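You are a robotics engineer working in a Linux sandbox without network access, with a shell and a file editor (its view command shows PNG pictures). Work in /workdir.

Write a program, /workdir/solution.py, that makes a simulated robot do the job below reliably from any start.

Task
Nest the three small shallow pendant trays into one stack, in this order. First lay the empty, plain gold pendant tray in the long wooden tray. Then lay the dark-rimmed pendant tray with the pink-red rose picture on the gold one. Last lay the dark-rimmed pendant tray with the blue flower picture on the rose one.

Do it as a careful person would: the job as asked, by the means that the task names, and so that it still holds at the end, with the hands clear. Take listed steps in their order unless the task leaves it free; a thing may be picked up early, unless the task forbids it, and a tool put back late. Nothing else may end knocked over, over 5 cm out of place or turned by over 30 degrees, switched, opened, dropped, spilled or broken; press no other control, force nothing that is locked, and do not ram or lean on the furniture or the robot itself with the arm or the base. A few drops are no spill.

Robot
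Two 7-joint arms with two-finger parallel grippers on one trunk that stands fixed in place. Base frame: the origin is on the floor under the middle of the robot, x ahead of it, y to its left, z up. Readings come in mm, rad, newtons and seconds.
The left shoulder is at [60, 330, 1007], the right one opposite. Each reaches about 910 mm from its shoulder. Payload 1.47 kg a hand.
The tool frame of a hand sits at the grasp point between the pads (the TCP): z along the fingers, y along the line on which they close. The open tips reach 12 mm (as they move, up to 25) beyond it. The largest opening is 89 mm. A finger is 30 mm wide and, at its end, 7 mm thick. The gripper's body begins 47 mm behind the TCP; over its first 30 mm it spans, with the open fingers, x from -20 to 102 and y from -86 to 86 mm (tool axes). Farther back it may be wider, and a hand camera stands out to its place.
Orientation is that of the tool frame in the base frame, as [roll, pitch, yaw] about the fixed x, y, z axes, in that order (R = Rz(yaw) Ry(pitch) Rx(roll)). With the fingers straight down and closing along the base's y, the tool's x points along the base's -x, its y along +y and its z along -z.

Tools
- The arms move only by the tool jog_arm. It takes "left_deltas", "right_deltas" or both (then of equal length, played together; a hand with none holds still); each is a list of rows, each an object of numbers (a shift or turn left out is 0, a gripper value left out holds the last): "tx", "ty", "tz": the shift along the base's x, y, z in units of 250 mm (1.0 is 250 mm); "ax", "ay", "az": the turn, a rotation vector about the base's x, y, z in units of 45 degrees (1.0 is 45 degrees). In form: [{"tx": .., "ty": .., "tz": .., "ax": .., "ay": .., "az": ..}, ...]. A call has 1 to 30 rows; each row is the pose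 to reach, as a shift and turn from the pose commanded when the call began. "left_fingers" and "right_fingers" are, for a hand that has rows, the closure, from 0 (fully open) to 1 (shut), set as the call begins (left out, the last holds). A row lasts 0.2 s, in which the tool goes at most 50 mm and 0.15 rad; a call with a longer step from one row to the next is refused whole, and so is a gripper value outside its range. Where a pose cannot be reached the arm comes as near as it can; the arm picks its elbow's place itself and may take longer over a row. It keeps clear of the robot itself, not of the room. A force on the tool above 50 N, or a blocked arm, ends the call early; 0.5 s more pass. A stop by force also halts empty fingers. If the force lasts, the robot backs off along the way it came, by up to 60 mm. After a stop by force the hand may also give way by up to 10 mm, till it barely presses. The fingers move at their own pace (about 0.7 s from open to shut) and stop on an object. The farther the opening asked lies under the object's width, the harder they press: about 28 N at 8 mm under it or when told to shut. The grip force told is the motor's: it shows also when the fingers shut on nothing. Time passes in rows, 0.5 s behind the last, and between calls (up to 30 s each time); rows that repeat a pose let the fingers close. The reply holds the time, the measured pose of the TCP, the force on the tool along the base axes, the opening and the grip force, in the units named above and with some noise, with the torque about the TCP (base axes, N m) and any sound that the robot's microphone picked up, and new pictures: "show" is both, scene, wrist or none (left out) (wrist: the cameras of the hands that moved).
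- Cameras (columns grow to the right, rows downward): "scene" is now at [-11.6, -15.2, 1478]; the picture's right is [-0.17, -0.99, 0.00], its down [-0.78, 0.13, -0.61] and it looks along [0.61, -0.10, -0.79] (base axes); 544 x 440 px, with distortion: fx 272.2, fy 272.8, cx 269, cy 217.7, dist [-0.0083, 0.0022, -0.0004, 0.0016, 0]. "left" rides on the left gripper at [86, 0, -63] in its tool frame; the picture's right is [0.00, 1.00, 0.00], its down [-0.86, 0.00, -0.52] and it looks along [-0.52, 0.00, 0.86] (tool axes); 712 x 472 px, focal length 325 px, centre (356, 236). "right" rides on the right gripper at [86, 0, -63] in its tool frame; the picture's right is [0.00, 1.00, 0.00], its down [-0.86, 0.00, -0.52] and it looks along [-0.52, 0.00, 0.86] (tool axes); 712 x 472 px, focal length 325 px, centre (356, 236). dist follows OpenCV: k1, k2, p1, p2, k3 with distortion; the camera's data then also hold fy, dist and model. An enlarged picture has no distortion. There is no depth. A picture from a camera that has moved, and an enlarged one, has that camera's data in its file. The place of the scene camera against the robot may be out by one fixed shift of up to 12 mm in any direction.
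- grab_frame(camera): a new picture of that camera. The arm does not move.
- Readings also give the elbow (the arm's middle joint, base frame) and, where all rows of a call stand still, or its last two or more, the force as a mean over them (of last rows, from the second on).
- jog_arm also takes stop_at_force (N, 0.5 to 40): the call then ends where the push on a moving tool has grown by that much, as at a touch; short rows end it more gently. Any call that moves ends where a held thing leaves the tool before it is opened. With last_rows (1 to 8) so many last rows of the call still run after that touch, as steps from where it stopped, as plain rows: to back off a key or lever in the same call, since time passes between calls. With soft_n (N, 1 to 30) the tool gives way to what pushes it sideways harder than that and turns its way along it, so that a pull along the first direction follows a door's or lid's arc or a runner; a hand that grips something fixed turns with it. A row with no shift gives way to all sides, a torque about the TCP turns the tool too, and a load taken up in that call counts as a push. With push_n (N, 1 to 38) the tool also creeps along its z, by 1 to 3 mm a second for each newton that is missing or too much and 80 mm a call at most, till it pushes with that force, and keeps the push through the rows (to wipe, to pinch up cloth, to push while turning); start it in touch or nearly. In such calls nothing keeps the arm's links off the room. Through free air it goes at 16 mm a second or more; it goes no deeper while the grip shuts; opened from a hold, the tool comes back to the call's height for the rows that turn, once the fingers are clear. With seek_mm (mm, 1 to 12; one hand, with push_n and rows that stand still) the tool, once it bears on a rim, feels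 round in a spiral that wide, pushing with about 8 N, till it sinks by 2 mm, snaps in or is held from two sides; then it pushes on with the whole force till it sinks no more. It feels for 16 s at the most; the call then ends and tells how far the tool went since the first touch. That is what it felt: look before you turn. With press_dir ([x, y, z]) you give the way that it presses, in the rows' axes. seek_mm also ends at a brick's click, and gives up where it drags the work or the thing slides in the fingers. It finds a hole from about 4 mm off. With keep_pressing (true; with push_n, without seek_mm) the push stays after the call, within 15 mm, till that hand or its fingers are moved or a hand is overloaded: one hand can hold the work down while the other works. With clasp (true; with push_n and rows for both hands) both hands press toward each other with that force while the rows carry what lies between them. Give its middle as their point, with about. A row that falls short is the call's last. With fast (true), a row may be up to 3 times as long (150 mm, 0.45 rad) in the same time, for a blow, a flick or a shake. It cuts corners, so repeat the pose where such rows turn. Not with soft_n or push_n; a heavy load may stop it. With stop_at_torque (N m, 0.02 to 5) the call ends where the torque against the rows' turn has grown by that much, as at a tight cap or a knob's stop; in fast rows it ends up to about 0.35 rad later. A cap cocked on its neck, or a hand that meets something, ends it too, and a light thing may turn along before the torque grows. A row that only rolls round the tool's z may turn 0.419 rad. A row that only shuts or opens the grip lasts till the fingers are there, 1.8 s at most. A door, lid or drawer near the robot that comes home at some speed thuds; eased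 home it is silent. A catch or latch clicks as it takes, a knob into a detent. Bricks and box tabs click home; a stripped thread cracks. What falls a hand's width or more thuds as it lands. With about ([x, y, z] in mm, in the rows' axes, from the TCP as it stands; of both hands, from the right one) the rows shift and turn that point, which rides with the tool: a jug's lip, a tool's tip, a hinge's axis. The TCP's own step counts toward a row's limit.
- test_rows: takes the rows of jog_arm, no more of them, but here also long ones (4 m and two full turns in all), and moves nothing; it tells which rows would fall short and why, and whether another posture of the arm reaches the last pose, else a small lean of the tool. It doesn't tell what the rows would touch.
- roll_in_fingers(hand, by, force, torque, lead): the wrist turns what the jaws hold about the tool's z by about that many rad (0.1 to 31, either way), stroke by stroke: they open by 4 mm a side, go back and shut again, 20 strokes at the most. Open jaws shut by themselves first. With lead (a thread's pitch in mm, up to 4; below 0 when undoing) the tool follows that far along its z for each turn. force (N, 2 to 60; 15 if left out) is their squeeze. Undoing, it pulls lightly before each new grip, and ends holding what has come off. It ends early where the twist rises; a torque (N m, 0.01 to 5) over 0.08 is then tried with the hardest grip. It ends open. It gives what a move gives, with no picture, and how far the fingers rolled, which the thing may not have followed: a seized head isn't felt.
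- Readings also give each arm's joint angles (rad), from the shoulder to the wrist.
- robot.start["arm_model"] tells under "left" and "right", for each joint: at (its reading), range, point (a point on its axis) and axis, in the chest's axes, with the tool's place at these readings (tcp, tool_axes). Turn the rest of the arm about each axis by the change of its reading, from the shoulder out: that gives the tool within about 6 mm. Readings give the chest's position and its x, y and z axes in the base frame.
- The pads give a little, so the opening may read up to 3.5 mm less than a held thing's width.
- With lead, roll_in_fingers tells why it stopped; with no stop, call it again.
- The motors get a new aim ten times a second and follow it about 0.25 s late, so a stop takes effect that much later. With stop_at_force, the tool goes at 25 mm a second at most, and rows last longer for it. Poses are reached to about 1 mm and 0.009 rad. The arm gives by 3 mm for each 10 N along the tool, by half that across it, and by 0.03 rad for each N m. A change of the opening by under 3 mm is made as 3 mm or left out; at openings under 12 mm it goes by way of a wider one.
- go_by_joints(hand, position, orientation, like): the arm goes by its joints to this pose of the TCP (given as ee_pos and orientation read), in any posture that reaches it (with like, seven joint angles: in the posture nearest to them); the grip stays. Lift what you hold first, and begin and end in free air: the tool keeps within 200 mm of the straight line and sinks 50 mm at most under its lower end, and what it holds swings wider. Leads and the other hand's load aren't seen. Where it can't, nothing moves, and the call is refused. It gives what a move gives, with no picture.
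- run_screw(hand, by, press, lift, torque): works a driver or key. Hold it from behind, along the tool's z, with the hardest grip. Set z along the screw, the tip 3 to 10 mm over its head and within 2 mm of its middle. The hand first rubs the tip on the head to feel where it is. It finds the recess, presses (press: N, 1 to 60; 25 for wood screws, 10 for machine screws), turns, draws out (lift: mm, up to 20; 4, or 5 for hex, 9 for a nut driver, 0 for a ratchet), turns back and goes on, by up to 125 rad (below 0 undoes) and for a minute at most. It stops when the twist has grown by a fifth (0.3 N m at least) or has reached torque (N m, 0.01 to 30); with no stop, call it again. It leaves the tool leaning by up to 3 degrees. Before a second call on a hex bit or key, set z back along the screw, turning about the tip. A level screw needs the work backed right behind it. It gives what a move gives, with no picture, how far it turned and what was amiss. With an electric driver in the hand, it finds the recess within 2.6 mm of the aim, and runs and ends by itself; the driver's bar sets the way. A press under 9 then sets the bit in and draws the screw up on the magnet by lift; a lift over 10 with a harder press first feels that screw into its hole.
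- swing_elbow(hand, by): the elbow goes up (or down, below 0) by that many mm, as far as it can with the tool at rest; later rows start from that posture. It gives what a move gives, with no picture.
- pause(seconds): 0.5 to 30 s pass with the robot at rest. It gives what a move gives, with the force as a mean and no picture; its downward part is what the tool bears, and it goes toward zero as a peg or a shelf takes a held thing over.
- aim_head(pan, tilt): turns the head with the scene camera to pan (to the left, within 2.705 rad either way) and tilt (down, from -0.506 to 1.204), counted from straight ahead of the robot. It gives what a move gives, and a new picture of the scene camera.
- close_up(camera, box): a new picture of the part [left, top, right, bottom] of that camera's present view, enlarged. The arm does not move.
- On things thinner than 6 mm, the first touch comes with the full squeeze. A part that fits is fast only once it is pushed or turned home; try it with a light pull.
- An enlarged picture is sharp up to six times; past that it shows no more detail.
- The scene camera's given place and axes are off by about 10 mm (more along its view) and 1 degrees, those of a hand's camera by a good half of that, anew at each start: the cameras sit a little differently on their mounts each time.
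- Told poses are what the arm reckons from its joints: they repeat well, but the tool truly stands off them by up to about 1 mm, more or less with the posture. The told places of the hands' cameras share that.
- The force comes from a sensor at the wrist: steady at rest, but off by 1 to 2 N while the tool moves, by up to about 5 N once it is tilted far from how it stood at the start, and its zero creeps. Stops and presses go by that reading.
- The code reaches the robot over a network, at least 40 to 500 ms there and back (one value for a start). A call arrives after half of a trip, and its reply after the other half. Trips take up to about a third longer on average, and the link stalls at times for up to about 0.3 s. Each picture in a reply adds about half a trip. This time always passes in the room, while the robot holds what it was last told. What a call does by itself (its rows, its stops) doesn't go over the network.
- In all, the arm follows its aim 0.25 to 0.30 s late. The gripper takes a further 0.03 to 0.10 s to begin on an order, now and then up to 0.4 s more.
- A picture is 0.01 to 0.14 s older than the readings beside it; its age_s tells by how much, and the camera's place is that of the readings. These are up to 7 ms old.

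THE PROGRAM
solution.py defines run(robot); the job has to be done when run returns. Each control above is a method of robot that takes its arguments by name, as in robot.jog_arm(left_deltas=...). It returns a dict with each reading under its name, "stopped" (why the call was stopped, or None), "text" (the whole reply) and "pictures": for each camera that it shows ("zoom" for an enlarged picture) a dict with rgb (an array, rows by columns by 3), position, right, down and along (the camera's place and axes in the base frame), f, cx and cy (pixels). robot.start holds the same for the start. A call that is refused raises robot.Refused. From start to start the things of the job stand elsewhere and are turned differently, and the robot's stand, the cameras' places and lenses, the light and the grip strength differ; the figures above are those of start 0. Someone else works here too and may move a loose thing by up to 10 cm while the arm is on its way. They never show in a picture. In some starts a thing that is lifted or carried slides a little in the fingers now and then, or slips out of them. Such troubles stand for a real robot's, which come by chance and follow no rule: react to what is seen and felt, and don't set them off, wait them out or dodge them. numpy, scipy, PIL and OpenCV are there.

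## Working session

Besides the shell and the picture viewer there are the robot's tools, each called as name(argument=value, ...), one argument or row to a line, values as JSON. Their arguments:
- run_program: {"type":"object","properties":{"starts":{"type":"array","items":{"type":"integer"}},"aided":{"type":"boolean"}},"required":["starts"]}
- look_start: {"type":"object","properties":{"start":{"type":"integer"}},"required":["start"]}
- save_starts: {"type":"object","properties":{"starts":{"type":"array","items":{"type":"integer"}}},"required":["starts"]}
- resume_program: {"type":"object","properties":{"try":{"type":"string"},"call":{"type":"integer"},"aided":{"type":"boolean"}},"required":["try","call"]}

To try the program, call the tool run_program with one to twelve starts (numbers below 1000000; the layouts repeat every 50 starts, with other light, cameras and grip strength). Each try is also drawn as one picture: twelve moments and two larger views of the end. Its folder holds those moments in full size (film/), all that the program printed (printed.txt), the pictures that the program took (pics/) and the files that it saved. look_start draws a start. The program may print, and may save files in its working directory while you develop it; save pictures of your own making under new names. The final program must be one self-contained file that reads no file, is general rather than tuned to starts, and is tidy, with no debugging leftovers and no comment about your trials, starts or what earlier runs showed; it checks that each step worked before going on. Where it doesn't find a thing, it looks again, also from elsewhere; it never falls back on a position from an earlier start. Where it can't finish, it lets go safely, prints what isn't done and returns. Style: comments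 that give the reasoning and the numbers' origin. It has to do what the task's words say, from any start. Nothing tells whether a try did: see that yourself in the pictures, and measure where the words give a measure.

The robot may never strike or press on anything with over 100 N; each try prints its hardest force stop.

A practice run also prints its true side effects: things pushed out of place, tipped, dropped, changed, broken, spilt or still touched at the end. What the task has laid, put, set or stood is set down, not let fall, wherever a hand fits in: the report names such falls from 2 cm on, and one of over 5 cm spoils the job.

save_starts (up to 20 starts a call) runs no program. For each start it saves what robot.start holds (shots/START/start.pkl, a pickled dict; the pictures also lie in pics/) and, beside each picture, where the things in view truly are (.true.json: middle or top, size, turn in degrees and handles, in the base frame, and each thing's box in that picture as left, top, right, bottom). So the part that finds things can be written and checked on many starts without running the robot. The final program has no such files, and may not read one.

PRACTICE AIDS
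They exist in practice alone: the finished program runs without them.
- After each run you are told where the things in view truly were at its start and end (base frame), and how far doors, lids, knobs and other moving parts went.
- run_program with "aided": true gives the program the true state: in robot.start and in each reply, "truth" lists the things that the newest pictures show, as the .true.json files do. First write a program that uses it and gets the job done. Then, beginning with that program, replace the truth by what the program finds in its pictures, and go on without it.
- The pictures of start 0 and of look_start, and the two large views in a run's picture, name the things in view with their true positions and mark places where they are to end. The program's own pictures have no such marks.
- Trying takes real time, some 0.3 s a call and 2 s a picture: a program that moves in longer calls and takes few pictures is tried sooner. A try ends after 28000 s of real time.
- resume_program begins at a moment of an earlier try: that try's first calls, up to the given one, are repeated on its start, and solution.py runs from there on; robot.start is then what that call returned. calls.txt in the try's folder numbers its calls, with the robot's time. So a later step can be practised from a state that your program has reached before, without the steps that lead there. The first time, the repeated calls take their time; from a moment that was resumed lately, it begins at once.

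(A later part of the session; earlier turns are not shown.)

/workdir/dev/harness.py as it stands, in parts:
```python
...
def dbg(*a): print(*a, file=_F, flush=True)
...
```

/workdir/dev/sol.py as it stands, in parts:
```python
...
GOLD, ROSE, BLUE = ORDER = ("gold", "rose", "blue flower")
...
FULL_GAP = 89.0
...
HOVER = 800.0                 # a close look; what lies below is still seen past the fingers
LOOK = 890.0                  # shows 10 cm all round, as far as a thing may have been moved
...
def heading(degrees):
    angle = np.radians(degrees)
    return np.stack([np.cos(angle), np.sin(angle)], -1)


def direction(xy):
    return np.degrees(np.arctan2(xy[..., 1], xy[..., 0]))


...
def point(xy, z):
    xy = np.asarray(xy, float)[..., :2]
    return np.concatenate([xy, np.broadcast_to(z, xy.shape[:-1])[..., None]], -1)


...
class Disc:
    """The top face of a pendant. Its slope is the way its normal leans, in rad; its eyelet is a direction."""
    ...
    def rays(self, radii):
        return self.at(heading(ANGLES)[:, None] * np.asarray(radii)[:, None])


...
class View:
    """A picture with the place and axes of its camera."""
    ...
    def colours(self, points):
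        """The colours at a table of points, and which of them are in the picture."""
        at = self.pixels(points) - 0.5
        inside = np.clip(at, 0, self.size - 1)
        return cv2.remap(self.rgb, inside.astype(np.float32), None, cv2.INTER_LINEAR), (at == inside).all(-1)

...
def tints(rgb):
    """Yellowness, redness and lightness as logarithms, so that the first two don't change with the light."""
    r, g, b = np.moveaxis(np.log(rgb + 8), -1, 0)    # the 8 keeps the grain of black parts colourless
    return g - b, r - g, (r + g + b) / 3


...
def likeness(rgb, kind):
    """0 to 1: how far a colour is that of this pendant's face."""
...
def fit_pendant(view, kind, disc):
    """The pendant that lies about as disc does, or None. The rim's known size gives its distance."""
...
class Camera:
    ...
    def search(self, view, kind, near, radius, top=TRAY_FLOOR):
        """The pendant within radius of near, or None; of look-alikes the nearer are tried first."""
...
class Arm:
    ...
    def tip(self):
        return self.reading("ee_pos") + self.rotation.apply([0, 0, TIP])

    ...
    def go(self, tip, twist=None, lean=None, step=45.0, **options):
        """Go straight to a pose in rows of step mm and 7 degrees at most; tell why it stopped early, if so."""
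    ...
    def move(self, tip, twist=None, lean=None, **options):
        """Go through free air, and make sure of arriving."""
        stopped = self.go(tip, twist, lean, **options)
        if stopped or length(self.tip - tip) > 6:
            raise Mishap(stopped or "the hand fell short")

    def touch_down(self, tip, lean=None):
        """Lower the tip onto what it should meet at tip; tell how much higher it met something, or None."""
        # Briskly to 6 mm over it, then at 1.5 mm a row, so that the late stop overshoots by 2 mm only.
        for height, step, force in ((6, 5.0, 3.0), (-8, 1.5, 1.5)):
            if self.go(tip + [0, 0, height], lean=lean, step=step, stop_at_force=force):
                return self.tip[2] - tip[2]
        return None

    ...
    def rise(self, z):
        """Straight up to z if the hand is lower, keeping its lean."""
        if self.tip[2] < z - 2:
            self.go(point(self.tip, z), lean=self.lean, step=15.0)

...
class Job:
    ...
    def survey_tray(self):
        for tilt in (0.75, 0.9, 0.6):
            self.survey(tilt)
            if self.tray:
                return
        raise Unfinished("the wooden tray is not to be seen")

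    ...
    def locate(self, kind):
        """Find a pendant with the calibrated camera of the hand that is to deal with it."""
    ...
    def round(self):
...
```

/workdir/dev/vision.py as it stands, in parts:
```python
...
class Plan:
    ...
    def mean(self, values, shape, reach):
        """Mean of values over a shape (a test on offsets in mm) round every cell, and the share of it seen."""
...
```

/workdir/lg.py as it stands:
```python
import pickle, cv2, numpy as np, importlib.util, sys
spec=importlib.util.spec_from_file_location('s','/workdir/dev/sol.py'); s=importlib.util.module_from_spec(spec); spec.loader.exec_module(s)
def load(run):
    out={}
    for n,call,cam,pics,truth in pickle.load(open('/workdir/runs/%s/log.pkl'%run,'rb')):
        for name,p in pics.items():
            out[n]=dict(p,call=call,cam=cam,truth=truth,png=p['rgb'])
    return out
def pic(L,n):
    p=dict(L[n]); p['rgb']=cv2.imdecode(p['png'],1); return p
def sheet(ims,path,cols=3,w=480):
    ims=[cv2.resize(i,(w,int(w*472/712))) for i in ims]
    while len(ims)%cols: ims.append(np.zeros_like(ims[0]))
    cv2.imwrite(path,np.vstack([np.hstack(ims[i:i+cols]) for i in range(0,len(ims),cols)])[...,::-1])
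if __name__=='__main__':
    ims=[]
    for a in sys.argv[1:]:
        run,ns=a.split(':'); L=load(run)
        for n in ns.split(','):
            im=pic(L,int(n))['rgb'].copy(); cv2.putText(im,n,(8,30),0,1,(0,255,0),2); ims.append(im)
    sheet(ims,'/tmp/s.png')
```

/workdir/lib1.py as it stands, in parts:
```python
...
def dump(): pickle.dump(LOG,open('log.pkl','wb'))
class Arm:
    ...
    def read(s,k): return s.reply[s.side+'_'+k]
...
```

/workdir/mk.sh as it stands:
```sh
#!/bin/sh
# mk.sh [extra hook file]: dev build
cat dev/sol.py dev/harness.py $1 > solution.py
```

```bash
cd /workdir && cut -c1-230 runs/016_start12/debug.txt | sed -e 's/q \[[^]]*\]//' | head -130
```

```text
      #1 l t616 0 [450.4 659.2 994.7] F [-0.7, 0.6, 0.8] gap 88.8  
      #2 r t617 0 [ 450.1 -659.5  994.6] F [0.0, -0.5, -0.2] gap 88.8  
>> survey (0.8)
     measure (view, blue flower, Disc([682.  38. 763.] tilt 0.0 eye None)) -> Disc([696.4  36.9 747.8] tilt 1.7 eye 4.0) #7
   survey  -> None (Tray([664. 144.] 95.0), (480.0, 0.0), [658.5  73. ], [658.5  73. ], [682.  38.]) TRUE empt [658.   73.1] z767 t0 e76; tray [651.0, 135.0, 764.0] -85.0; rose [657.9  73.5] z770 t0 e118; blue [667.  28.] z767 t0 
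>> locate (blue flower)
      #8 l t625 15 [681.7  39.8 891.1] F [-0.4, 0.1, 0.3] gap 88.8  
     measure (view, blue flower, Disc([665.   28.5 764. ] tilt 0.0 eye None)) -> Disc([663.7  26.4 765.3] tilt 0.4 eye 0.0) #10
>> calibrate (left, blue flower, Disc([663.7  26.4 765.3] tilt 0.4 eye 0.0))
      #11 l t629 10 [663.2  26.4 890.1] F [-0.6, 0.1, 0.5] gap 88.8  
     measure (view, blue flower, Disc([668.2  24.9 764. ] tilt 0.0 eye None)) -> Disc([667.4  24.5 765.4] tilt 0.9 eye 356.0) #13
      #14 l t632 6 [664.4  25.6 798.6] F [-0.9, 0.2, 0.5] gap 88.8  
     measure (view, blue flower, Disc([666.7  27.9 764. ] tilt 0.0 eye None)) -> Disc([665.3  25.7 766.4] tilt 0.3 eye 352.0) #16
      #17 l t635 6 [662.9  26.3 891. ] F [-0.7, 0.5, 0.8] gap 88.8  
     measure (view, blue flower, Disc([663.7  29.4 764. ] tilt 0.0 eye None)) -> Disc([663.3  27.8 765.4] tilt 0.4 eye 0.0) #19
>> measure_tray (left)
      #20 l t637 4 [614.2 137.4 959.6] F [-0.5, 0.3, 0.7] gap 88.8  
   measure_tray  -> None Tray([646. 136.] 95.2) TRUE empt [658.   73.1] z767 t0 e76; tray [651.0, 135.0, 764.0] -85.0; rose [657.9  73.5] z770 t0 e118; blue [667.  28.] z767 t0 e0
     calibrate (((R, Disc([663.7  26.4 765.3] tilt 0.4 eye 0.0)), (R, Disc([667.4  24.5 765.4] tilt 0.9 eye 356.0)), (R, Disc([665.3  25.7 766.4] tilt 0.3 eye 352.0)), (R, Disc([663.3  27.8 765.4] tilt 0.4 eye 0.0))), 767.0) -> No
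      #22 l t640 4 [664.3  26.6 890.6] F [-0.6, 0.6, 0.5] gap 88.8  
     measure (view, blue flower, Disc([669.2  30.4 764. ] tilt 0.0 eye None)) -> Disc([667.3  28.5 766.6] tilt 0.4 eye 0.0) #24
   locate  -> (left, Disc([667.3  28.5 766.6] tilt 0.4 eye 0.0)) obst ([ 851.3 -101.5], [657.3  74.5], [658.5  73. ]) TRUE empt [658.   73.1] z767 t0 e76; tray [651.0, 135.0, 764.0] -85.0; rose [657.9  73.5] z770 t0 e118; blue [66
>> measure_tray (left)
      #25 l t643 4 [595.6 130.5 960.4] F [-0.4, 0.7, 0.4] gap 88.8  
   measure_tray  -> None Tray([651. 137.] 95.5) TRUE empt [658.   73.1] z767 t0 e76; tray [651.0, 135.0, 764.0] -85.0; rose [657.9  73.5] z770 t0 e118; blue [667.  28.] z767 t0 e0
     plan_grip (left, Disc([667.3  28.5 766.6] tilt 0.4 eye 0.0), False) -> None 
     slide_goal (left, Disc([667.3  28.5 766.6] tilt 0.4 eye 0.0)) -> [683.3  36.5] 
     plan_grip (left, Disc([683.3  36.5 766.6] tilt 0.0 eye 0.0), False) -> None 
     plan_grip (left, Disc([667.3  28.5 766.6] tilt 0.4 eye 0.0), False) -> ([666.9  31.5], 305.0, 57.0, 764.0) 
>> pick_up (left, blue flower, Disc([667.3  28.5 766.6] tilt 0.4 eye 0.0), ([666.9  31.5], 305.0, 57.0, 764.0), 0)
      #27 l t649 22 [633.1  80.  924. ] F [-0.6, 0.1, 0.5] gap 88.8  
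      #28 l t654 21 [666.6  31.2 889.4] F [-0.1, 0.1, 0.6] gap 88.8  
      #29 l t656 2 [665.8  31.9 799. ] F [-0.5, 0.5, -0.1] gap 56.8  
     measure (view, blue flower, Disc([667.3  28.5 766.6] tilt 0.4 eye 0.0)) -> Disc([667.1  28.7 768.2] tilt 0.4 eye 4.0) #31
      #32 l t661 18 [667.3  30.8 764.7] F [-0.4, 0.3, 0.6] gap 56.8  
      #33 l t662 1 [666.7  31.9 764.1] F [-0.2, 0.1, 0.6] gap 56.8  
      #34 l t663 1 [666.4  32.3 763. ] F [-0.7, 0.3, 0.8] gap 56.8  
      #35 l t664 1 [666.3  30.9 764.2] F [-0.9, 0.3, 0.8] gap 56.8  
      #36 l t664 1 [667.5  31.8 764.1] F [-1.1, 0.1, 0.7] gap 56.8  
      #37 l t666 1 [668.3  31.3 766.9] F [-0.6, 0.3, 4.6] gap 21.6  stopped in row 1 (left hand): the force on the tool passed its limit at 67 N (th
      #38 l t667 3 [666.1  31.9 782. ] F [-0.9, 0.3, 0.2] gap 21.6  
!! pick_up Mishap('the blue flower pendant is not in the fingers')
>> locate (blue flower)
      #39 l t668 2 [667.3  31.4 800.8] F [-0.8, 0.2, 0.3] gap 21.6  
      #40 l t670 2 [665.3  32.2 889.1] F [-0.9, 0.1, 0.9] gap 88.8  
     measure (view, blue flower, Disc([664.1  29.9 764. ] tilt 0.0 eye None)) -> Disc([663.5  30.1 767. ] tilt 0.5 eye 0.0) #42
   locate  -> (left, Disc([663.5  30.1 767. ] tilt 0.5 eye 0.0)) obst ([655.5  74.1], [658.5  73. ]) TRUE empt [658.   73.1] z767 t0 e76; tray [651.0, 135.0, 764.0] -85.0; rose [657.9  73.5] z770 t0 e118; blue [664.   29.3] z767 t
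>> measure_tray (left)
      #43 l t672 4 [636.9 184.1 959.4] F [-0.5, -0.1, 0.3] gap 88.8  
   measure_tray  -> None Tray([650. 137.] 95.5) TRUE empt [658.   73.1] z767 t0 e76; tray [651.0, 135.0, 764.0] -85.0; rose [657.9  73.5] z770 t0 e118; blue [664.   29.3] z767 t0 e356
     plan_grip (left, Disc([663.5  30.1 767. ] tilt 0.5 eye 0.0), False) -> None 
     slide_goal (left, Disc([663.5  30.1 767. ] tilt 0.5 eye 0.0)) -> [679.5  34.1] 
     plan_grip (left, Disc([679.5  34.1 767. ] tilt 0.0 eye 0.0), False) -> None 
     plan_grip (left, Disc([663.5  30.1 767. ] tilt 0.5 eye 0.0), False) -> ([662.5  34.5], 310.0, 57.0, 764.0) 
>> pick_up (left, blue flower, Disc([663.5  30.1 767. ] tilt 0.5 eye 0.0), ([662.5  34.5], 310.0, 57.0, 764.0), 0)
      #45 l t676 4 [662.9  35.9 892.1] F [-0.7, 0.0, 0.6] gap 88.8  
      #46 l t677 3 [662.7  34.4 799.4] F [-0.2, 0.5, 0.5] gap 56.8  
     measure (view, blue flower, Disc([663.5  30.1 767. ] tilt 0.5 eye 0.0)) -> Disc([663.3  30.2 768.2] tilt 0.4 eye 0.0) #48
      #49 l t683 18 [661.9  34.5 762.9] F [-0.8, 0.1, 0.5] gap 56.8  
      #50 l t684 1 [662.1  34.5 764. ] F [-0.9, 0.0, 0.7] gap 56.8  
      #51 l t685 1 [662.1  34.3 763.9] F [-0.4, 0.4, 0.3] gap 56.8  
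      #52 l t686 1 [663.   33.6 766.9] F [-0.8, -0.2, 4.3] gap 22.0  
      #53 l t688 3 [661.7  35.6 780.3] F [-0.5, 0.0, 0.9] gap 22.0  
!! pick_up Mishap('the blue flower pendant is not in the fingers')
>> locate (blue flower)
      #54 l t689 2 [661.2  35.6 799.3] F [-0.5, 0.1, 0.3] gap 22.0  
      #55 l t690 3 [661.6  35.8 888.8] F [-0.7, 0.5, -0.3] gap 88.8  
     measure (view, blue flower, Disc([668.7  32.1 764. ] tilt 0.0 eye None)) -> Disc([668.8  32.7 767. ] tilt 0.6 eye 352.0) #57
   locate  -> (left, Disc([668.8  32.7 767. ] tilt 0.6 eye 352.0)) obst ([656.8  72.7], [658.5  73. ]) TRUE empt [659.   72.1] z767 t0 e76; tray [652.0, 134.0, 764.0] -84.0; rose [658.9  72.5] z770 t0 e118; blue [669.   31.6] z767
>> measure_tray (left)
      #58 l t693 4 [631.3 183.3 961.3] F [-0.6, 1.0, 0.3] gap 88.8  
   measure_tray  -> None Tray([650. 137.] 95.8) TRUE empt [659.   72.1] z767 t0 e76; tray [652.0, 134.0, 764.0] -84.0; rose [658.9  72.5] z770 t0 e118; blue [669.   31.6] z767 t0 e351
     plan_grip (left, Disc([668.8  32.7 767. ] tilt 0.6 eye 352.0), False) -> None 
     slide_goal (left, Disc([668.8  32.7 767. ] tilt 0.6 eye 352.0)) -> [684.8  36.7] 
     plan_grip (left, Disc([684.8  36.7 767. ] tilt 0.0 eye 352.0), False) -> None 
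     plan_grip (left, Disc([668.8  32.7 767. ] tilt 0.6 eye 352.0), False) -> ([666.3  38.2], 320.0, 57.0, 764.0) 
>> pick_up (left, blue flower, Disc([668.8  32.7 767. ] tilt 0.6 eye 352.0), ([666.3  38.2], 320.0, 57.0, 764.0), 0)
      #60 l t695 5 [666.2  37.9 890.5] F [-0.5, 0.0, 0.5] gap 88.8  
      #61 l t697 3 [666.1  37.5 799. ] F [-0.9, 0.1, 0.6] gap 56.8  
     measure (view, blue flower, Disc([668.8  32.7 767. ] tilt 0.6 eye 352.0)) -> Disc([668.6  32.5 767.8] tilt 0.4 eye 356.0) #63
      #64 l t702 18 [666.3  38.  764.4] F [-0.6, 0.2, 0.4] gap 56.8  
      #65 l t703 1 [666.6  38.  763.6] F [-0.6, 0.2, 0.4] gap 56.8  
      #66 l t704 1 [666.6  38.3 763.9] F [-0.6, 0.3, 1.0] gap 31.6  
      #67 l t705 3 [665.7  38.5 782.9] F [-0.7, 0.1, 0.2] gap 31.6  
>> set_aside (left, blue flower, (left))
     free_spot (blue flower, (left), [666.2  38. ]) -> [645. -45.] 
>> lower (left, blue flower, [645. -45.], 760.0)
      #68 l t707 4 [645.4 -45.9 782.8] F [0.2, 0.2, 0.2] gap 31.6  
      #69 l t708 4 [645.  -44.7 766.5] F [-0.6, 0.1, 0.5] gap 31.6  
      #70 l t711 10 [645.1 -44.8 760.1] F [-0.3, 0.0, 0.8] gap 31.6  stopped in row 7 (left hand): the force on the tool changed by as much as was as
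     touch_down ([645. -45. 760.]) -> 0.1 
   lower  -> 0.1 
      #71 l t712 1 [645.1 -44.8 759.9] F [-0.5, 0.2, 0.2] gap 45.6  
      #72 l t713 3 [645.3 -44.4 800.5] F [-0.6, 0.7, 0.5] gap 45.6  
>> locate (blue flower)
      #73 l t715 2 [641.2 -42.6 889.4] F [-0.7, 0.5, 0.5] gap 88.8  
     measure (view, blue flower, Disc([647.6 -49.8 764. ] tilt 0.0 eye None)) -> Disc([646.6 -51.  763. ] tilt 0.5 eye 340.0) #75
   locate  -> (left, Disc([646.6 -51.  763. ] tilt 0.5 eye 340.0)) obst ([840.6 -97. ], [658.5  73. ]) TRUE empt [659.   72.1] z767 t0 e76; tray [652.0, 134.0, 764.0] -84.0; rose [658.9  72.5] z770 t0 e118; blue [647.3 -51.4] z763
>> measure_tray (left)
      #76 l t718 6 [623.7 180.  960. ] F [-0.9, 0.1, 0.4] gap 88.8  
   measure_tray  -> None Tray([650. 137.] 95.5) TRUE empt [659.   72.1] z767 t0 e76; tray [652.0, 134.0, 764.0] -84.0; rose [658.9  72.5] z770 t0 e118; blue [647.3 -51.4] z763 t0 e337
     plan_grip (left, Disc([646.6 -51.  763. ] tilt 0.5 eye 340.0), False) -> ([646.6 -51. ], 25.0, 45.0, 760.0) 
>> pick_up (left, blue flower, Disc([646.6 -51.  763. ] tilt 0.5 eye 340.0), ([646.6 -51. ], 25.0, 45.0, 760.0), 0)
      #78 l t725 24 [632.   64.  923.8] F [-0.5, 0.1, 0.3] gap 88.8  
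      #79 l t731 23 [639.1 -45.8 890.9] F [-0.7, 0.2, 0.2] gap 88.8  
      #80 l t732 3 [647.2 -51.2 800.4] F [-0.8, 0.0, 0.8] gap 45.2  
     measure (view, blue flower, Disc([646.6 -51.  763. ] tilt 0.5 eye 340.0)) -> Disc([646.6 -51.2 763.6] tilt 0.2 eye 332.0) #82
      #83 l t735 8 [646.1 -50.5 763.9] F [-1.1, 0.3, 0.4] gap 45.2  
      #84 l t737 9 [645.9 -50.6 758.4] F [-0.5, 0.0, 0.9] gap 45.2  stopped in row 5 (left hand): the force on the tool changed by as much as was as
     touch_down ([646.6 -51.2 758.5]) -> -0.1 
      #85 l t738 1 [646.2 -50.5 759.7] F [-0.4, 0.9, 2.8] gap 31.6  
      #86 l t739 3 [646.1 -52.3 781.5] F [-0.8, 0.4, 0.0] gap 31.6  
>> lay (left, blue flower)
>> sight (left, blue flower, [658.5  73. ], 110.0)
      #87 l t743 16 [661.4 109.8 783.3] F [-0.4, 0.2, 0.2] gap 31.6  
     measure (view, rose, Disc([656.5  74.  770. ] tilt 0.0 eye None)) -> Disc([659.   73.3 771.5] tilt 0.6 eye 116.0) #89
     measure (view, blue flower, Disc([661.4 109.8 786.3] tilt 0.0 eye None)) -> Disc([660.9 111.  787.6] tilt 0.6 eye 80.0) #90
     overhang (Disc([659.   73.3 771.5] tilt 0.6 eye 116.0), 1) -> 0.0 
     is_nested (Disc([659.   73.3 771.5] tilt 0.6 eye 116.0), 1) -> True 
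   sight  -> [659.5  72.1] 
>> lower (left, blue flower, [659.5  72.1], 770.0, 110.0)
      #91 l t746 2 [658.5  72.1 781.9] F [-0.6, 0.5, 0.1] gap 31.6  
      #92 l t747 2 [660.   71.6 777.2] F [-0.6, 0.2, 0.3] gap 31.6  
      #93 l t749 11 [659.9  71.8 769.5] F [0.1, 0.0, 0.4] gap 31.6  stopped in row 8 (left hand): the force on the tool changed by as much as was as
     touch_down ([659.5  72.1 770. ]) -> -0.5 
   lower  -> -0.5 
      #94 l t750 1 [659.8  71.8 769.5] F [-0.1, 0.2, 0.2] gap 44.4  
      #95 l t751 3 [659.6  71.9 800. ] F [-0.4, 0.5, 0.4] gap 44.4  
>> locate (blue flower)
      #96 l t753 3 [660.2  71.9 890. ] F [-0.4, 0.1, 0.1] gap 88.8  
```

```bash
cd /workdir && cat > dev/hook_turn.py <<'E'

def _do_turn(self):
    for arm in self.arms: arm.rise(HOVER); arm.go(point(arm.tip, LOOK), gap=FULL_GAP) if arm.tip[2] < LOOK else None
    self.level = 2
    for k in ORDER[:2]: self.last_seen[k] = np.array((658.5, 73), float)
    self.survey_tray()
    for push, turn in ((2.0, 50), (4.0, -50), (1.0, 50)):
        arm, disc = self.locate(BLUE)
        arm.move(point(disc.xy, LOOK), 100)
        arm.move(point(disc.xy, HOVER), gap=0.0)
        arm.touch_down(point(disc.xy, 766))
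        dbg('TURN', push, turn)
        for k in range(1, 3):
            arm.go(arm.tip, 100 + turn * k / 2, push_n=push, press_dir=[0, 0, -1])
        arm.rise(HOVER)
    self.locate(BLUE)
Job.do = _do_turn
E
./mk.sh dev/hook_turn.py
```

```text
(no output)
```

resume_program(
  try="015_start12",
  call=413,
  aided=true,
)

```text
start 12: the program ran to its end; ended at 706 s after 63 calls; force stops 0; side effects: none; picture: runs/017_start12/film.png
truly, at the start (base frame, mm): empty pendant tray middle [528.0, -93.0, 761.0], turned -124.0 degrees; work tray top [638.0, 153.0, 764.0], turned -86.0 degrees; rose pendant middle [558.0, 414.0, 761.0], turned 47.0 degrees; bluebell pendant middle [522.0, -433.0, 761.0], turned -143.0 degrees; wooden work tray middle [638.0, 153.0, 767.0], turned -86.0 degrees; punch lever middle [873.0, 335.0, 870.0], turned to -18.0 degrees (shut -18.0, open 8.0); punch drawer middle [832.0, 335.0, 770.0], slid to 0.0 (shut 0.0, open 135.0); ochre-inked charm middle [811.0, -3.0, 764.0], turned -52.0 degrees; punch ram middle [880.0, 335.0, 834.0], slid to -17.6 (shut -18.0, open 8.0); purple patterned card middle [795.0, 445.0, 760.0], turned -87.0 degrees; circle punch middle [860.0, 335.0, 810.0], turned -90.0 degrees; finished flower charm middle [893.0, 71.0, 764.0], turned -62.0 degrees; twine loop middle [914.0, 98.0, 761.0]
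truly, at the end (base frame, mm): empty pendant tray middle [659.0, 77.0, 765.0], turned -14.0 degrees; work tray top [651.0, 135.0, 764.0], turned -85.0 degrees; rose pendant middle [656.0, 77.0, 768.0], turned 28.0 degrees; bluebell pendant middle [673.0, 30.0, 765.0], turned -63.0 degrees; kraft price tag middle [752.0, 660.0, 760.0], turned -90.0 degrees; kraft price tag middle [755.0, 745.0, 760.0], turned -90.0 degrees; heat tool switch middle [830.0, -605.0, 814.0], slid to 0.0 (shut 0.0, open 10.0)
truly, parts that move: punch lever turns from -18 (shut) to 8 (open) degrees: -18 at the start, -18 to -18 on the way, -18 at the end; punch drawer slides from 0 (shut) to 135 (open) mm: 0 at the start, 0 to 0 on the way, 0 at the end; punch ram slides from -18 (shut) to 8 (open) mm: -17.6 at the start, -17.6 to -17.6 on the way, -17.6 at the end; heat tool switch slides from 0 (shut) to 10 (open) mm: 0 at the start, 0 to 0 on the way, 0 at the end
The three pendant trays are nested in the wooden tray.
```

```bash
cd /workdir && grep -A4 "TURN\|  locate" runs/017_start12/debug.txt | grep "TURN\|  locate\|  #" | sed -e 's/q \[[^]]*\]//' -e 's/obst.*TRUE/TRUE/' | cut -c1-230
```

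```text
   locate  -> (left, Disc([666.9  28.8 766.8] tilt 0.4 eye 0.0)) TRUE empt [658.   73.1] z767 t0 e76; tray [651.0, 135.0, 764.0] -85.0; rose [657.9  73.5] z770 t0 e118; blue [667.  28.] z767 t0 e0
      #30 l t653 11 [666.7  28.6 888. ] F [-0.2, 0.1, 0.7] gap 88.8  
      #31 l t655 2 [666.9  28.2 800.5] F [-0.6, 0.3, 0.3] gap 0.0  
      #32 l t657 6 [666.6  28.4 771.9] F [-0.9, 0.1, 0.6] gap 0.0  
      #33 l t659 10 [667.9  28.6 766.2] F [-0.7, 0.4, 1.2] gap 0.0  stopped in row 7 (left hand): the force on the tool changed by as much as was as
TURN 2.0 50
      #34 l t661 4 [668.1  28.8 766.2] F [0.2, 0.5, 2.3] gap 0.0  
      #35 l t662 4 [667.5  28.1 766.2] F [-0.9, 0.5, 2.7] gap 0.0  
      #36 l t664 3 [667.2  28.6 799.9] F [-0.9, 0.2, -0.1] gap 0.0  
   locate  -> (left, Disc([668.4  28.7 767.8] tilt 0.7 eye 40.0)) TRUE empt [658.   73.1] z767 t0 e76; tray [651.0, 135.0, 764.0] -85.0; rose [657.9  73.5] z770 t0 e118; blue [669.   28.4] z767 t0 e41
      #40 l t668 8 [668.3  28.5 890.6] F [-0.4, 0.4, 0.9] gap 88.8  
      #41 l t670 3 [668.8  29.4 799.8] F [-0.4, 0.0, 0.6] gap 0.0  
      #42 l t672 6 [668.7  28.  772.3] F [-0.4, -0.5, 0.8] gap 0.0  
      #43 l t674 10 [668.8  28.5 766. ] F [-0.5, 0.5, 1.1] gap 0.0  stopped in row 7 (left hand): the force on the tool changed by as much as was as
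TURN 4.0 -50
      #44 l t676 4 [669.7  28.  766. ] F [-0.9, 0.8, 5.4] gap 0.0  
      #45 l t677 4 [669.2  27.7 765.9] F [-0.2, -0.5, 3.5] gap 0.0  
      #46 l t678 3 [668.8  28.8 797.7] F [-0.8, 0.4, 0.3] gap 0.0  
   locate  -> (left, Disc([668.5  28.2 766.7] tilt 0.3 eye 356.0)) TRUE empt [658.   73.1] z767 t0 e76; tray [651.0, 135.0, 764.0] -85.0; rose [657.9  73.5] z770 t0 e118; blue [669.   27.1] z767 t0 e358
      #51 l t685 8 [668.3  27.8 890.6] F [-0.7, 0.4, 0.6] gap 88.8  
      #52 l t686 3 [669.2  28.4 800.3] F [-0.6, 0.2, 1.0] gap 0.0  
      #53 l t688 6 [668.5  28.  771.8] F [-0.5, 0.1, 0.8] gap 0.0  
      #54 l t690 10 [668.6  28.1 766. ] F [-0.3, 0.4, 0.8] gap 0.0  stopped in row 6 (left hand): the force on the tool changed by as much as was as
TURN 1.0 50
      #55 l t691 4 [668.1  29.1 766.3] F [-0.7, 0.5, 0.7] gap 0.0  
      #56 l t693 4 [668.   28.6 766.3] F [-0.5, 0.4, 0.4] gap 0.0  
      #57 l t694 3 [667.7  28.5 799.6] F [-0.3, 0.3, 0.0] gap 0.0  
   locate  -> (left, Disc([669.2  28.7 767.7] tilt 0.7 eye 24.0)) TRUE empt [658.   73.1] z767 t0 e76; tray [651.0, 135.0, 764.0] -85.0; rose [657.9  73.5] z770 t0 e118; blue [669.4  28.2] z767 t0 e27
      #61 l t699 1 [669.4  28.5 890.5] F [-1.0, 0.5, 0.3] gap 88.8  
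      #62 l t705 28 [449.2 660.6 995.1] F [-0.8, -0.2, 0.1] gap 88.8  
      #63 l t706 0 [449.8 660.7 995. ] F [-1.1, 0.3, 0.2] gap 88.8  
```

```bash
cd /workdir && python - <<'E'
import re,glob,numpy as np
# all measures with truth of the eyelet from the following TRUE line
bad=[];n=0
for f in sorted(glob.glob('runs/01[0-7]*/debug.txt')):
    L=open(f).read().split('\n')
    for i,l in enumerate(L):
        if l.startswith('   locate') and 'TRUE' in l:
            m=re.search(r'Disc\(\[(.*?)\] tilt (\S+) eye (\S+?)\)',l); c=np.array(m.group(1).split(),float)
            for t in re.finditer(r'(empt|rose|blue) \[(.*?)\] z(\d+) t(\d+) e(\d+)',l):
                p=np.array(t.group(2).split(),float)
                if np.linalg.norm(p-c[:2])<4 and ('empt','rose','blue')[['gold','rose','blue'].index([x for x in L[:i] if x.startswith('>> locate')][-1][11:15])]==t.group(1):
                    e=abs((float(m.group(3))-float(t.group(5))+180)%360-180); n+=1
                    if e>12: bad.append((f[5:-10],re.search(r'#(\d+)',[x for x in L[:i] if ' measure (' in x][-1].split('->')[1]).group(1),t.group(1),m.group(2),round(e)))
print(n); [print(b) for b in bad]
E
```

```text
408
('010_start0', '192', 'blue', '208.4', 21)
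('010_start0', '554', 'blue', '11.8', 127)
('010_start0', '560', 'blue', '11.8', 165)
('011_start18', '170', 'rose', '0.5', 43)
('011_start18', '195', 'rose', '0.5', 117)
('011_start8', '56', 'empt', '31.7', 13)
('011_start8', '219', 'rose', '0.2', 157)
('011_start8', '289', 'blue', '15.4', 112)
('011_start8', '324', 'rose', '0.4', 155)
('011_start8', '379', 'blue', '0.7', 164)
('011_start9', '169', 'rose', '15.9', 52)
('011_start9', '312', 'blue', '0.5', 94)
('011_start9', '327', 'blue', '0.5', 113)
('011_start9', '396', 'blue', '0.1', 139)
('014_start11', '260', 'rose', '0.6', 158)
('014_start11', '380', 'blue', '0.5', 177)
('014_start12', '40', 'empt', '34.2', 14)
('014_start12', '429', 'blue', '22.6', 166)
('014_start17', '348', 'blue', '0.4', 99)
('014_start17', '362', 'blue', '18.4', 79)
('014_start17', '455', 'blue', '0.3', 116)
('014_start17', '467', 'blue', '0.3', 116)
('014_start17', '506', 'blue', '0.3', 175)
('014_start58', '1013', 'blue', '0.3', 158)
('015_start16', '231', 'rose', '21.6', 155)
('015_start16', '242', 'rose', '0.4', 97)
('015_start19', '300', 'rose', '0.5', 166)
('015_start19', '434', 'blue', '0.4', 158)
```

```bash
cd /workdir && python lg.py 015_start16:231,242 011_start9:169,312,327 014_start11:260 014_start17:348,362,455 011_start8:219,289 015_start19:300
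```

```text
(no output)
```

View /tmp/s.png

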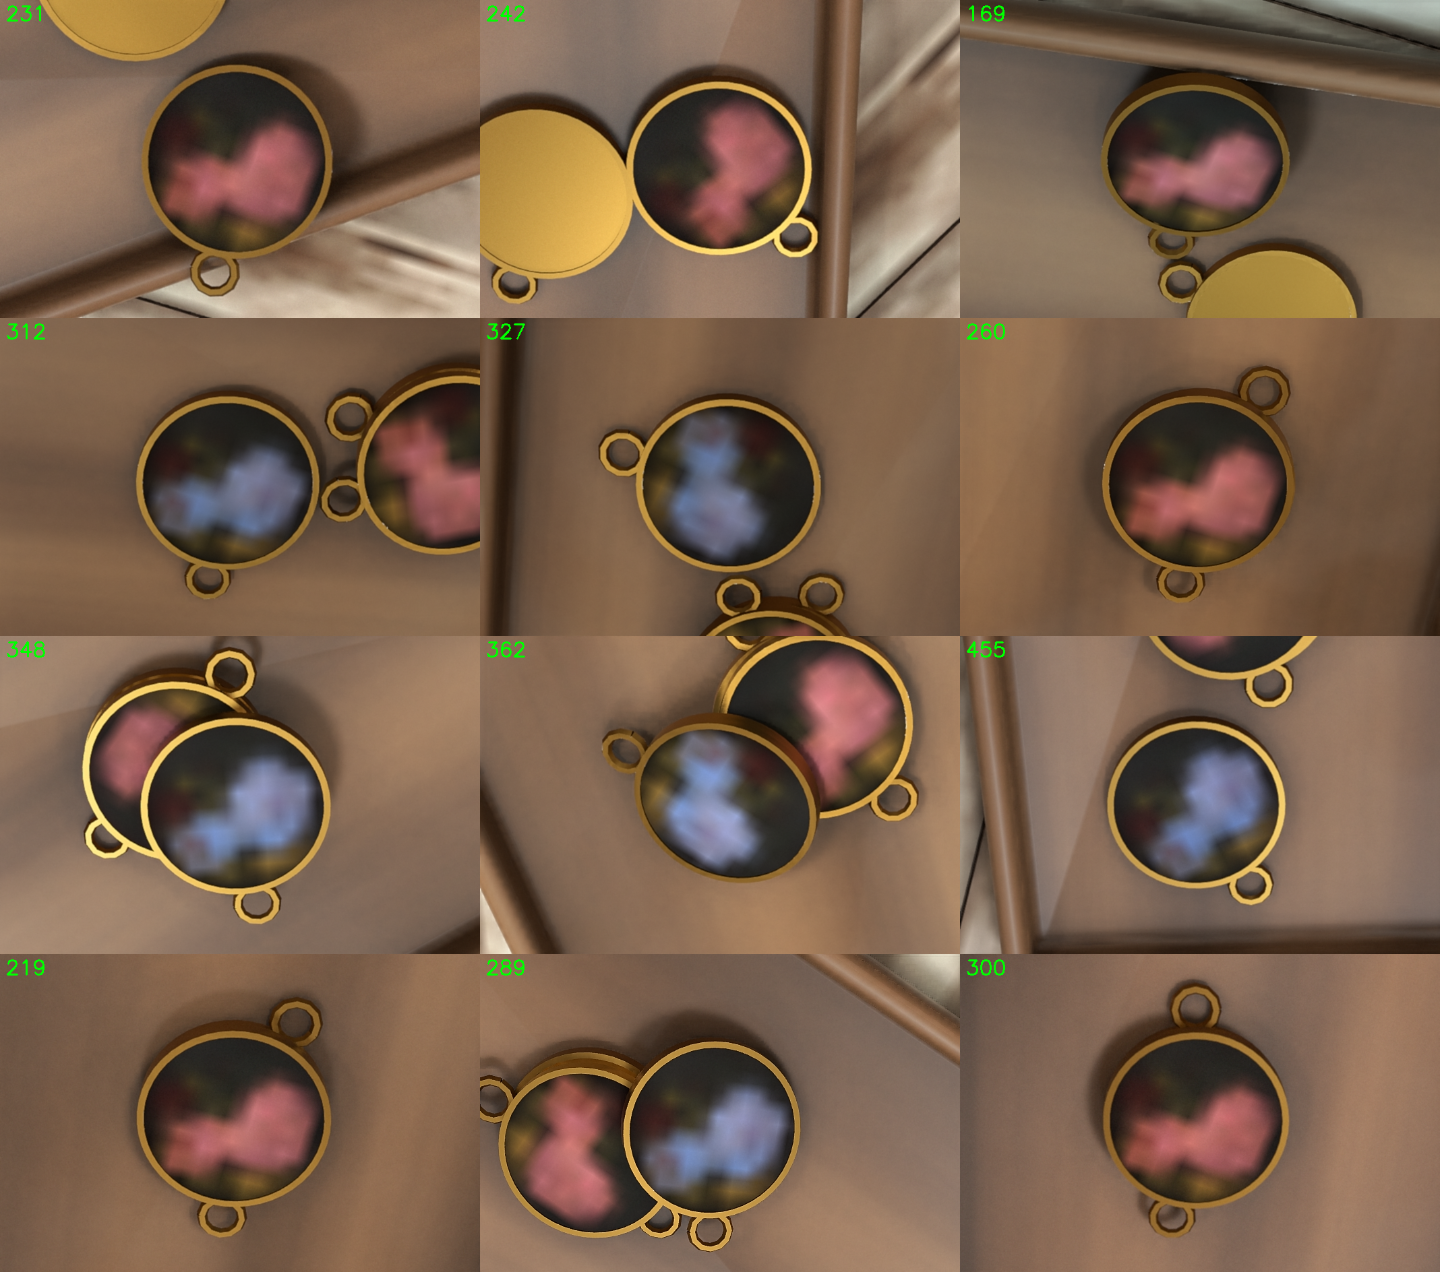

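```bash
cd /workdir && cat > eyeset.py <<'E'
import re,glob,pickle,numpy as np,lg,cv2
from lg import s
out=[]
NM={'gold':'empty pendant tray','rose':'rose pendant','blue flower':'bluebell pendant'}
for f in sorted(glob.glob('runs/01[0-7]*/debug.txt')):
    run=f[5:-10]; L=lg.load(run)
    for l in open(f):
        m=re.search(r'measure \(view, ([\w ]+), .*-> Disc\(\[(.*?)\] tilt (\S+) eye (\S+?)\) #(\d+)',l)
        if not m: continue
        n=int(m.group(5)); e=L.get(n)
        if e is None or e['cam']=='scene' or not e['truth']: continue
        t=[t for t in e['truth'] if t['name']==NM[m.group(1)] and 'yaw' in t]
        if not t: continue
        out.append((run,n,m.group(1),np.array(m.group(2).split(),float),float(m.group(3)),float(m.group(4)),(t[0]['yaw']+90)%360,{k:v for k,v in e.items() if k not in('truth','rgb')}))
pickle.dump(out,open('eyeset.pkl','wb')); print(len(out))
E
python eyeset.py && cat > eye2.py <<'E'
import pickle,numpy as np,cv2,lg
from lg import s
from multiprocessing import Pool
D=pickle.load(open('eyeset.pkl','rb'))
def f(d):
    run,n,kind,c,tilt,eye,true,p=d
    v=s.View(dict(p,rgb=cv2.imdecode(p['png'],1)))
    # guess: along the zoom's middle ray at the measured distance
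    ray=v.axes.T@np.r_[(v.size/2-v.middle)/v.focal,1]; ray/=np.linalg.norm(ray)
    g=v.place+ray*np.linalg.norm(c-v.place)
    disc=s.fit_pendant(v,kind,s.Disc(g))
    if disc is None: return None
    rgb=v.colours(disc.rays(np.sqrt(np.arange(4,140,8.0))))[0]
    a=s.direction(s.likeness(rgb,kind).mean(1)@s.heading(s.ANGLES))
    b=s.direction(s.tints(rgb)[2].mean(1)@s.heading(s.ANGLES))
    w=lambda x:(x+180)%360-180
    return kind,w(disc.eyelet-true),w(a-true),w(b-true),tilt,run,n
if __name__=='__main__':
    R=[r for r in Pool(4).map(f,D) if r]
    pickle.dump(R,open('/tmp/R.pkl','wb'))
    for k in s.ORDER:
        A=np.array([r[1:4] for r in R if r[0]==k]); print(k,len(A),'eyelet wrong',(abs(A[:,0])>15).sum())
        for j in (1,2): print('  ',np.percentile(A[:,j],[0,1,5,50,95,99,100]).round())
E
nproc; time python eye2.py
```

```text
1070
2
gold 422 eyelet wrong 0
   [-179. -172. -157.   39.  157.  175.  180.]
   [-180. -178. -162.   12.  148.  173.  180.]
rose 271 eyelet wrong 25
   [34. 36. 39. 42. 48. 51. 51.]
   [ 2. 15. 28. 42. 56. 63. 89.]
blue flower 369 eyelet wrong 40
   [37. 43. 49. 55. 62. 64. 70.]
   [-13.  25.  38.  46.  55.  60.  86.]
real	0m18.970s
user	0m36.555s
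sys	0m0.574s
```

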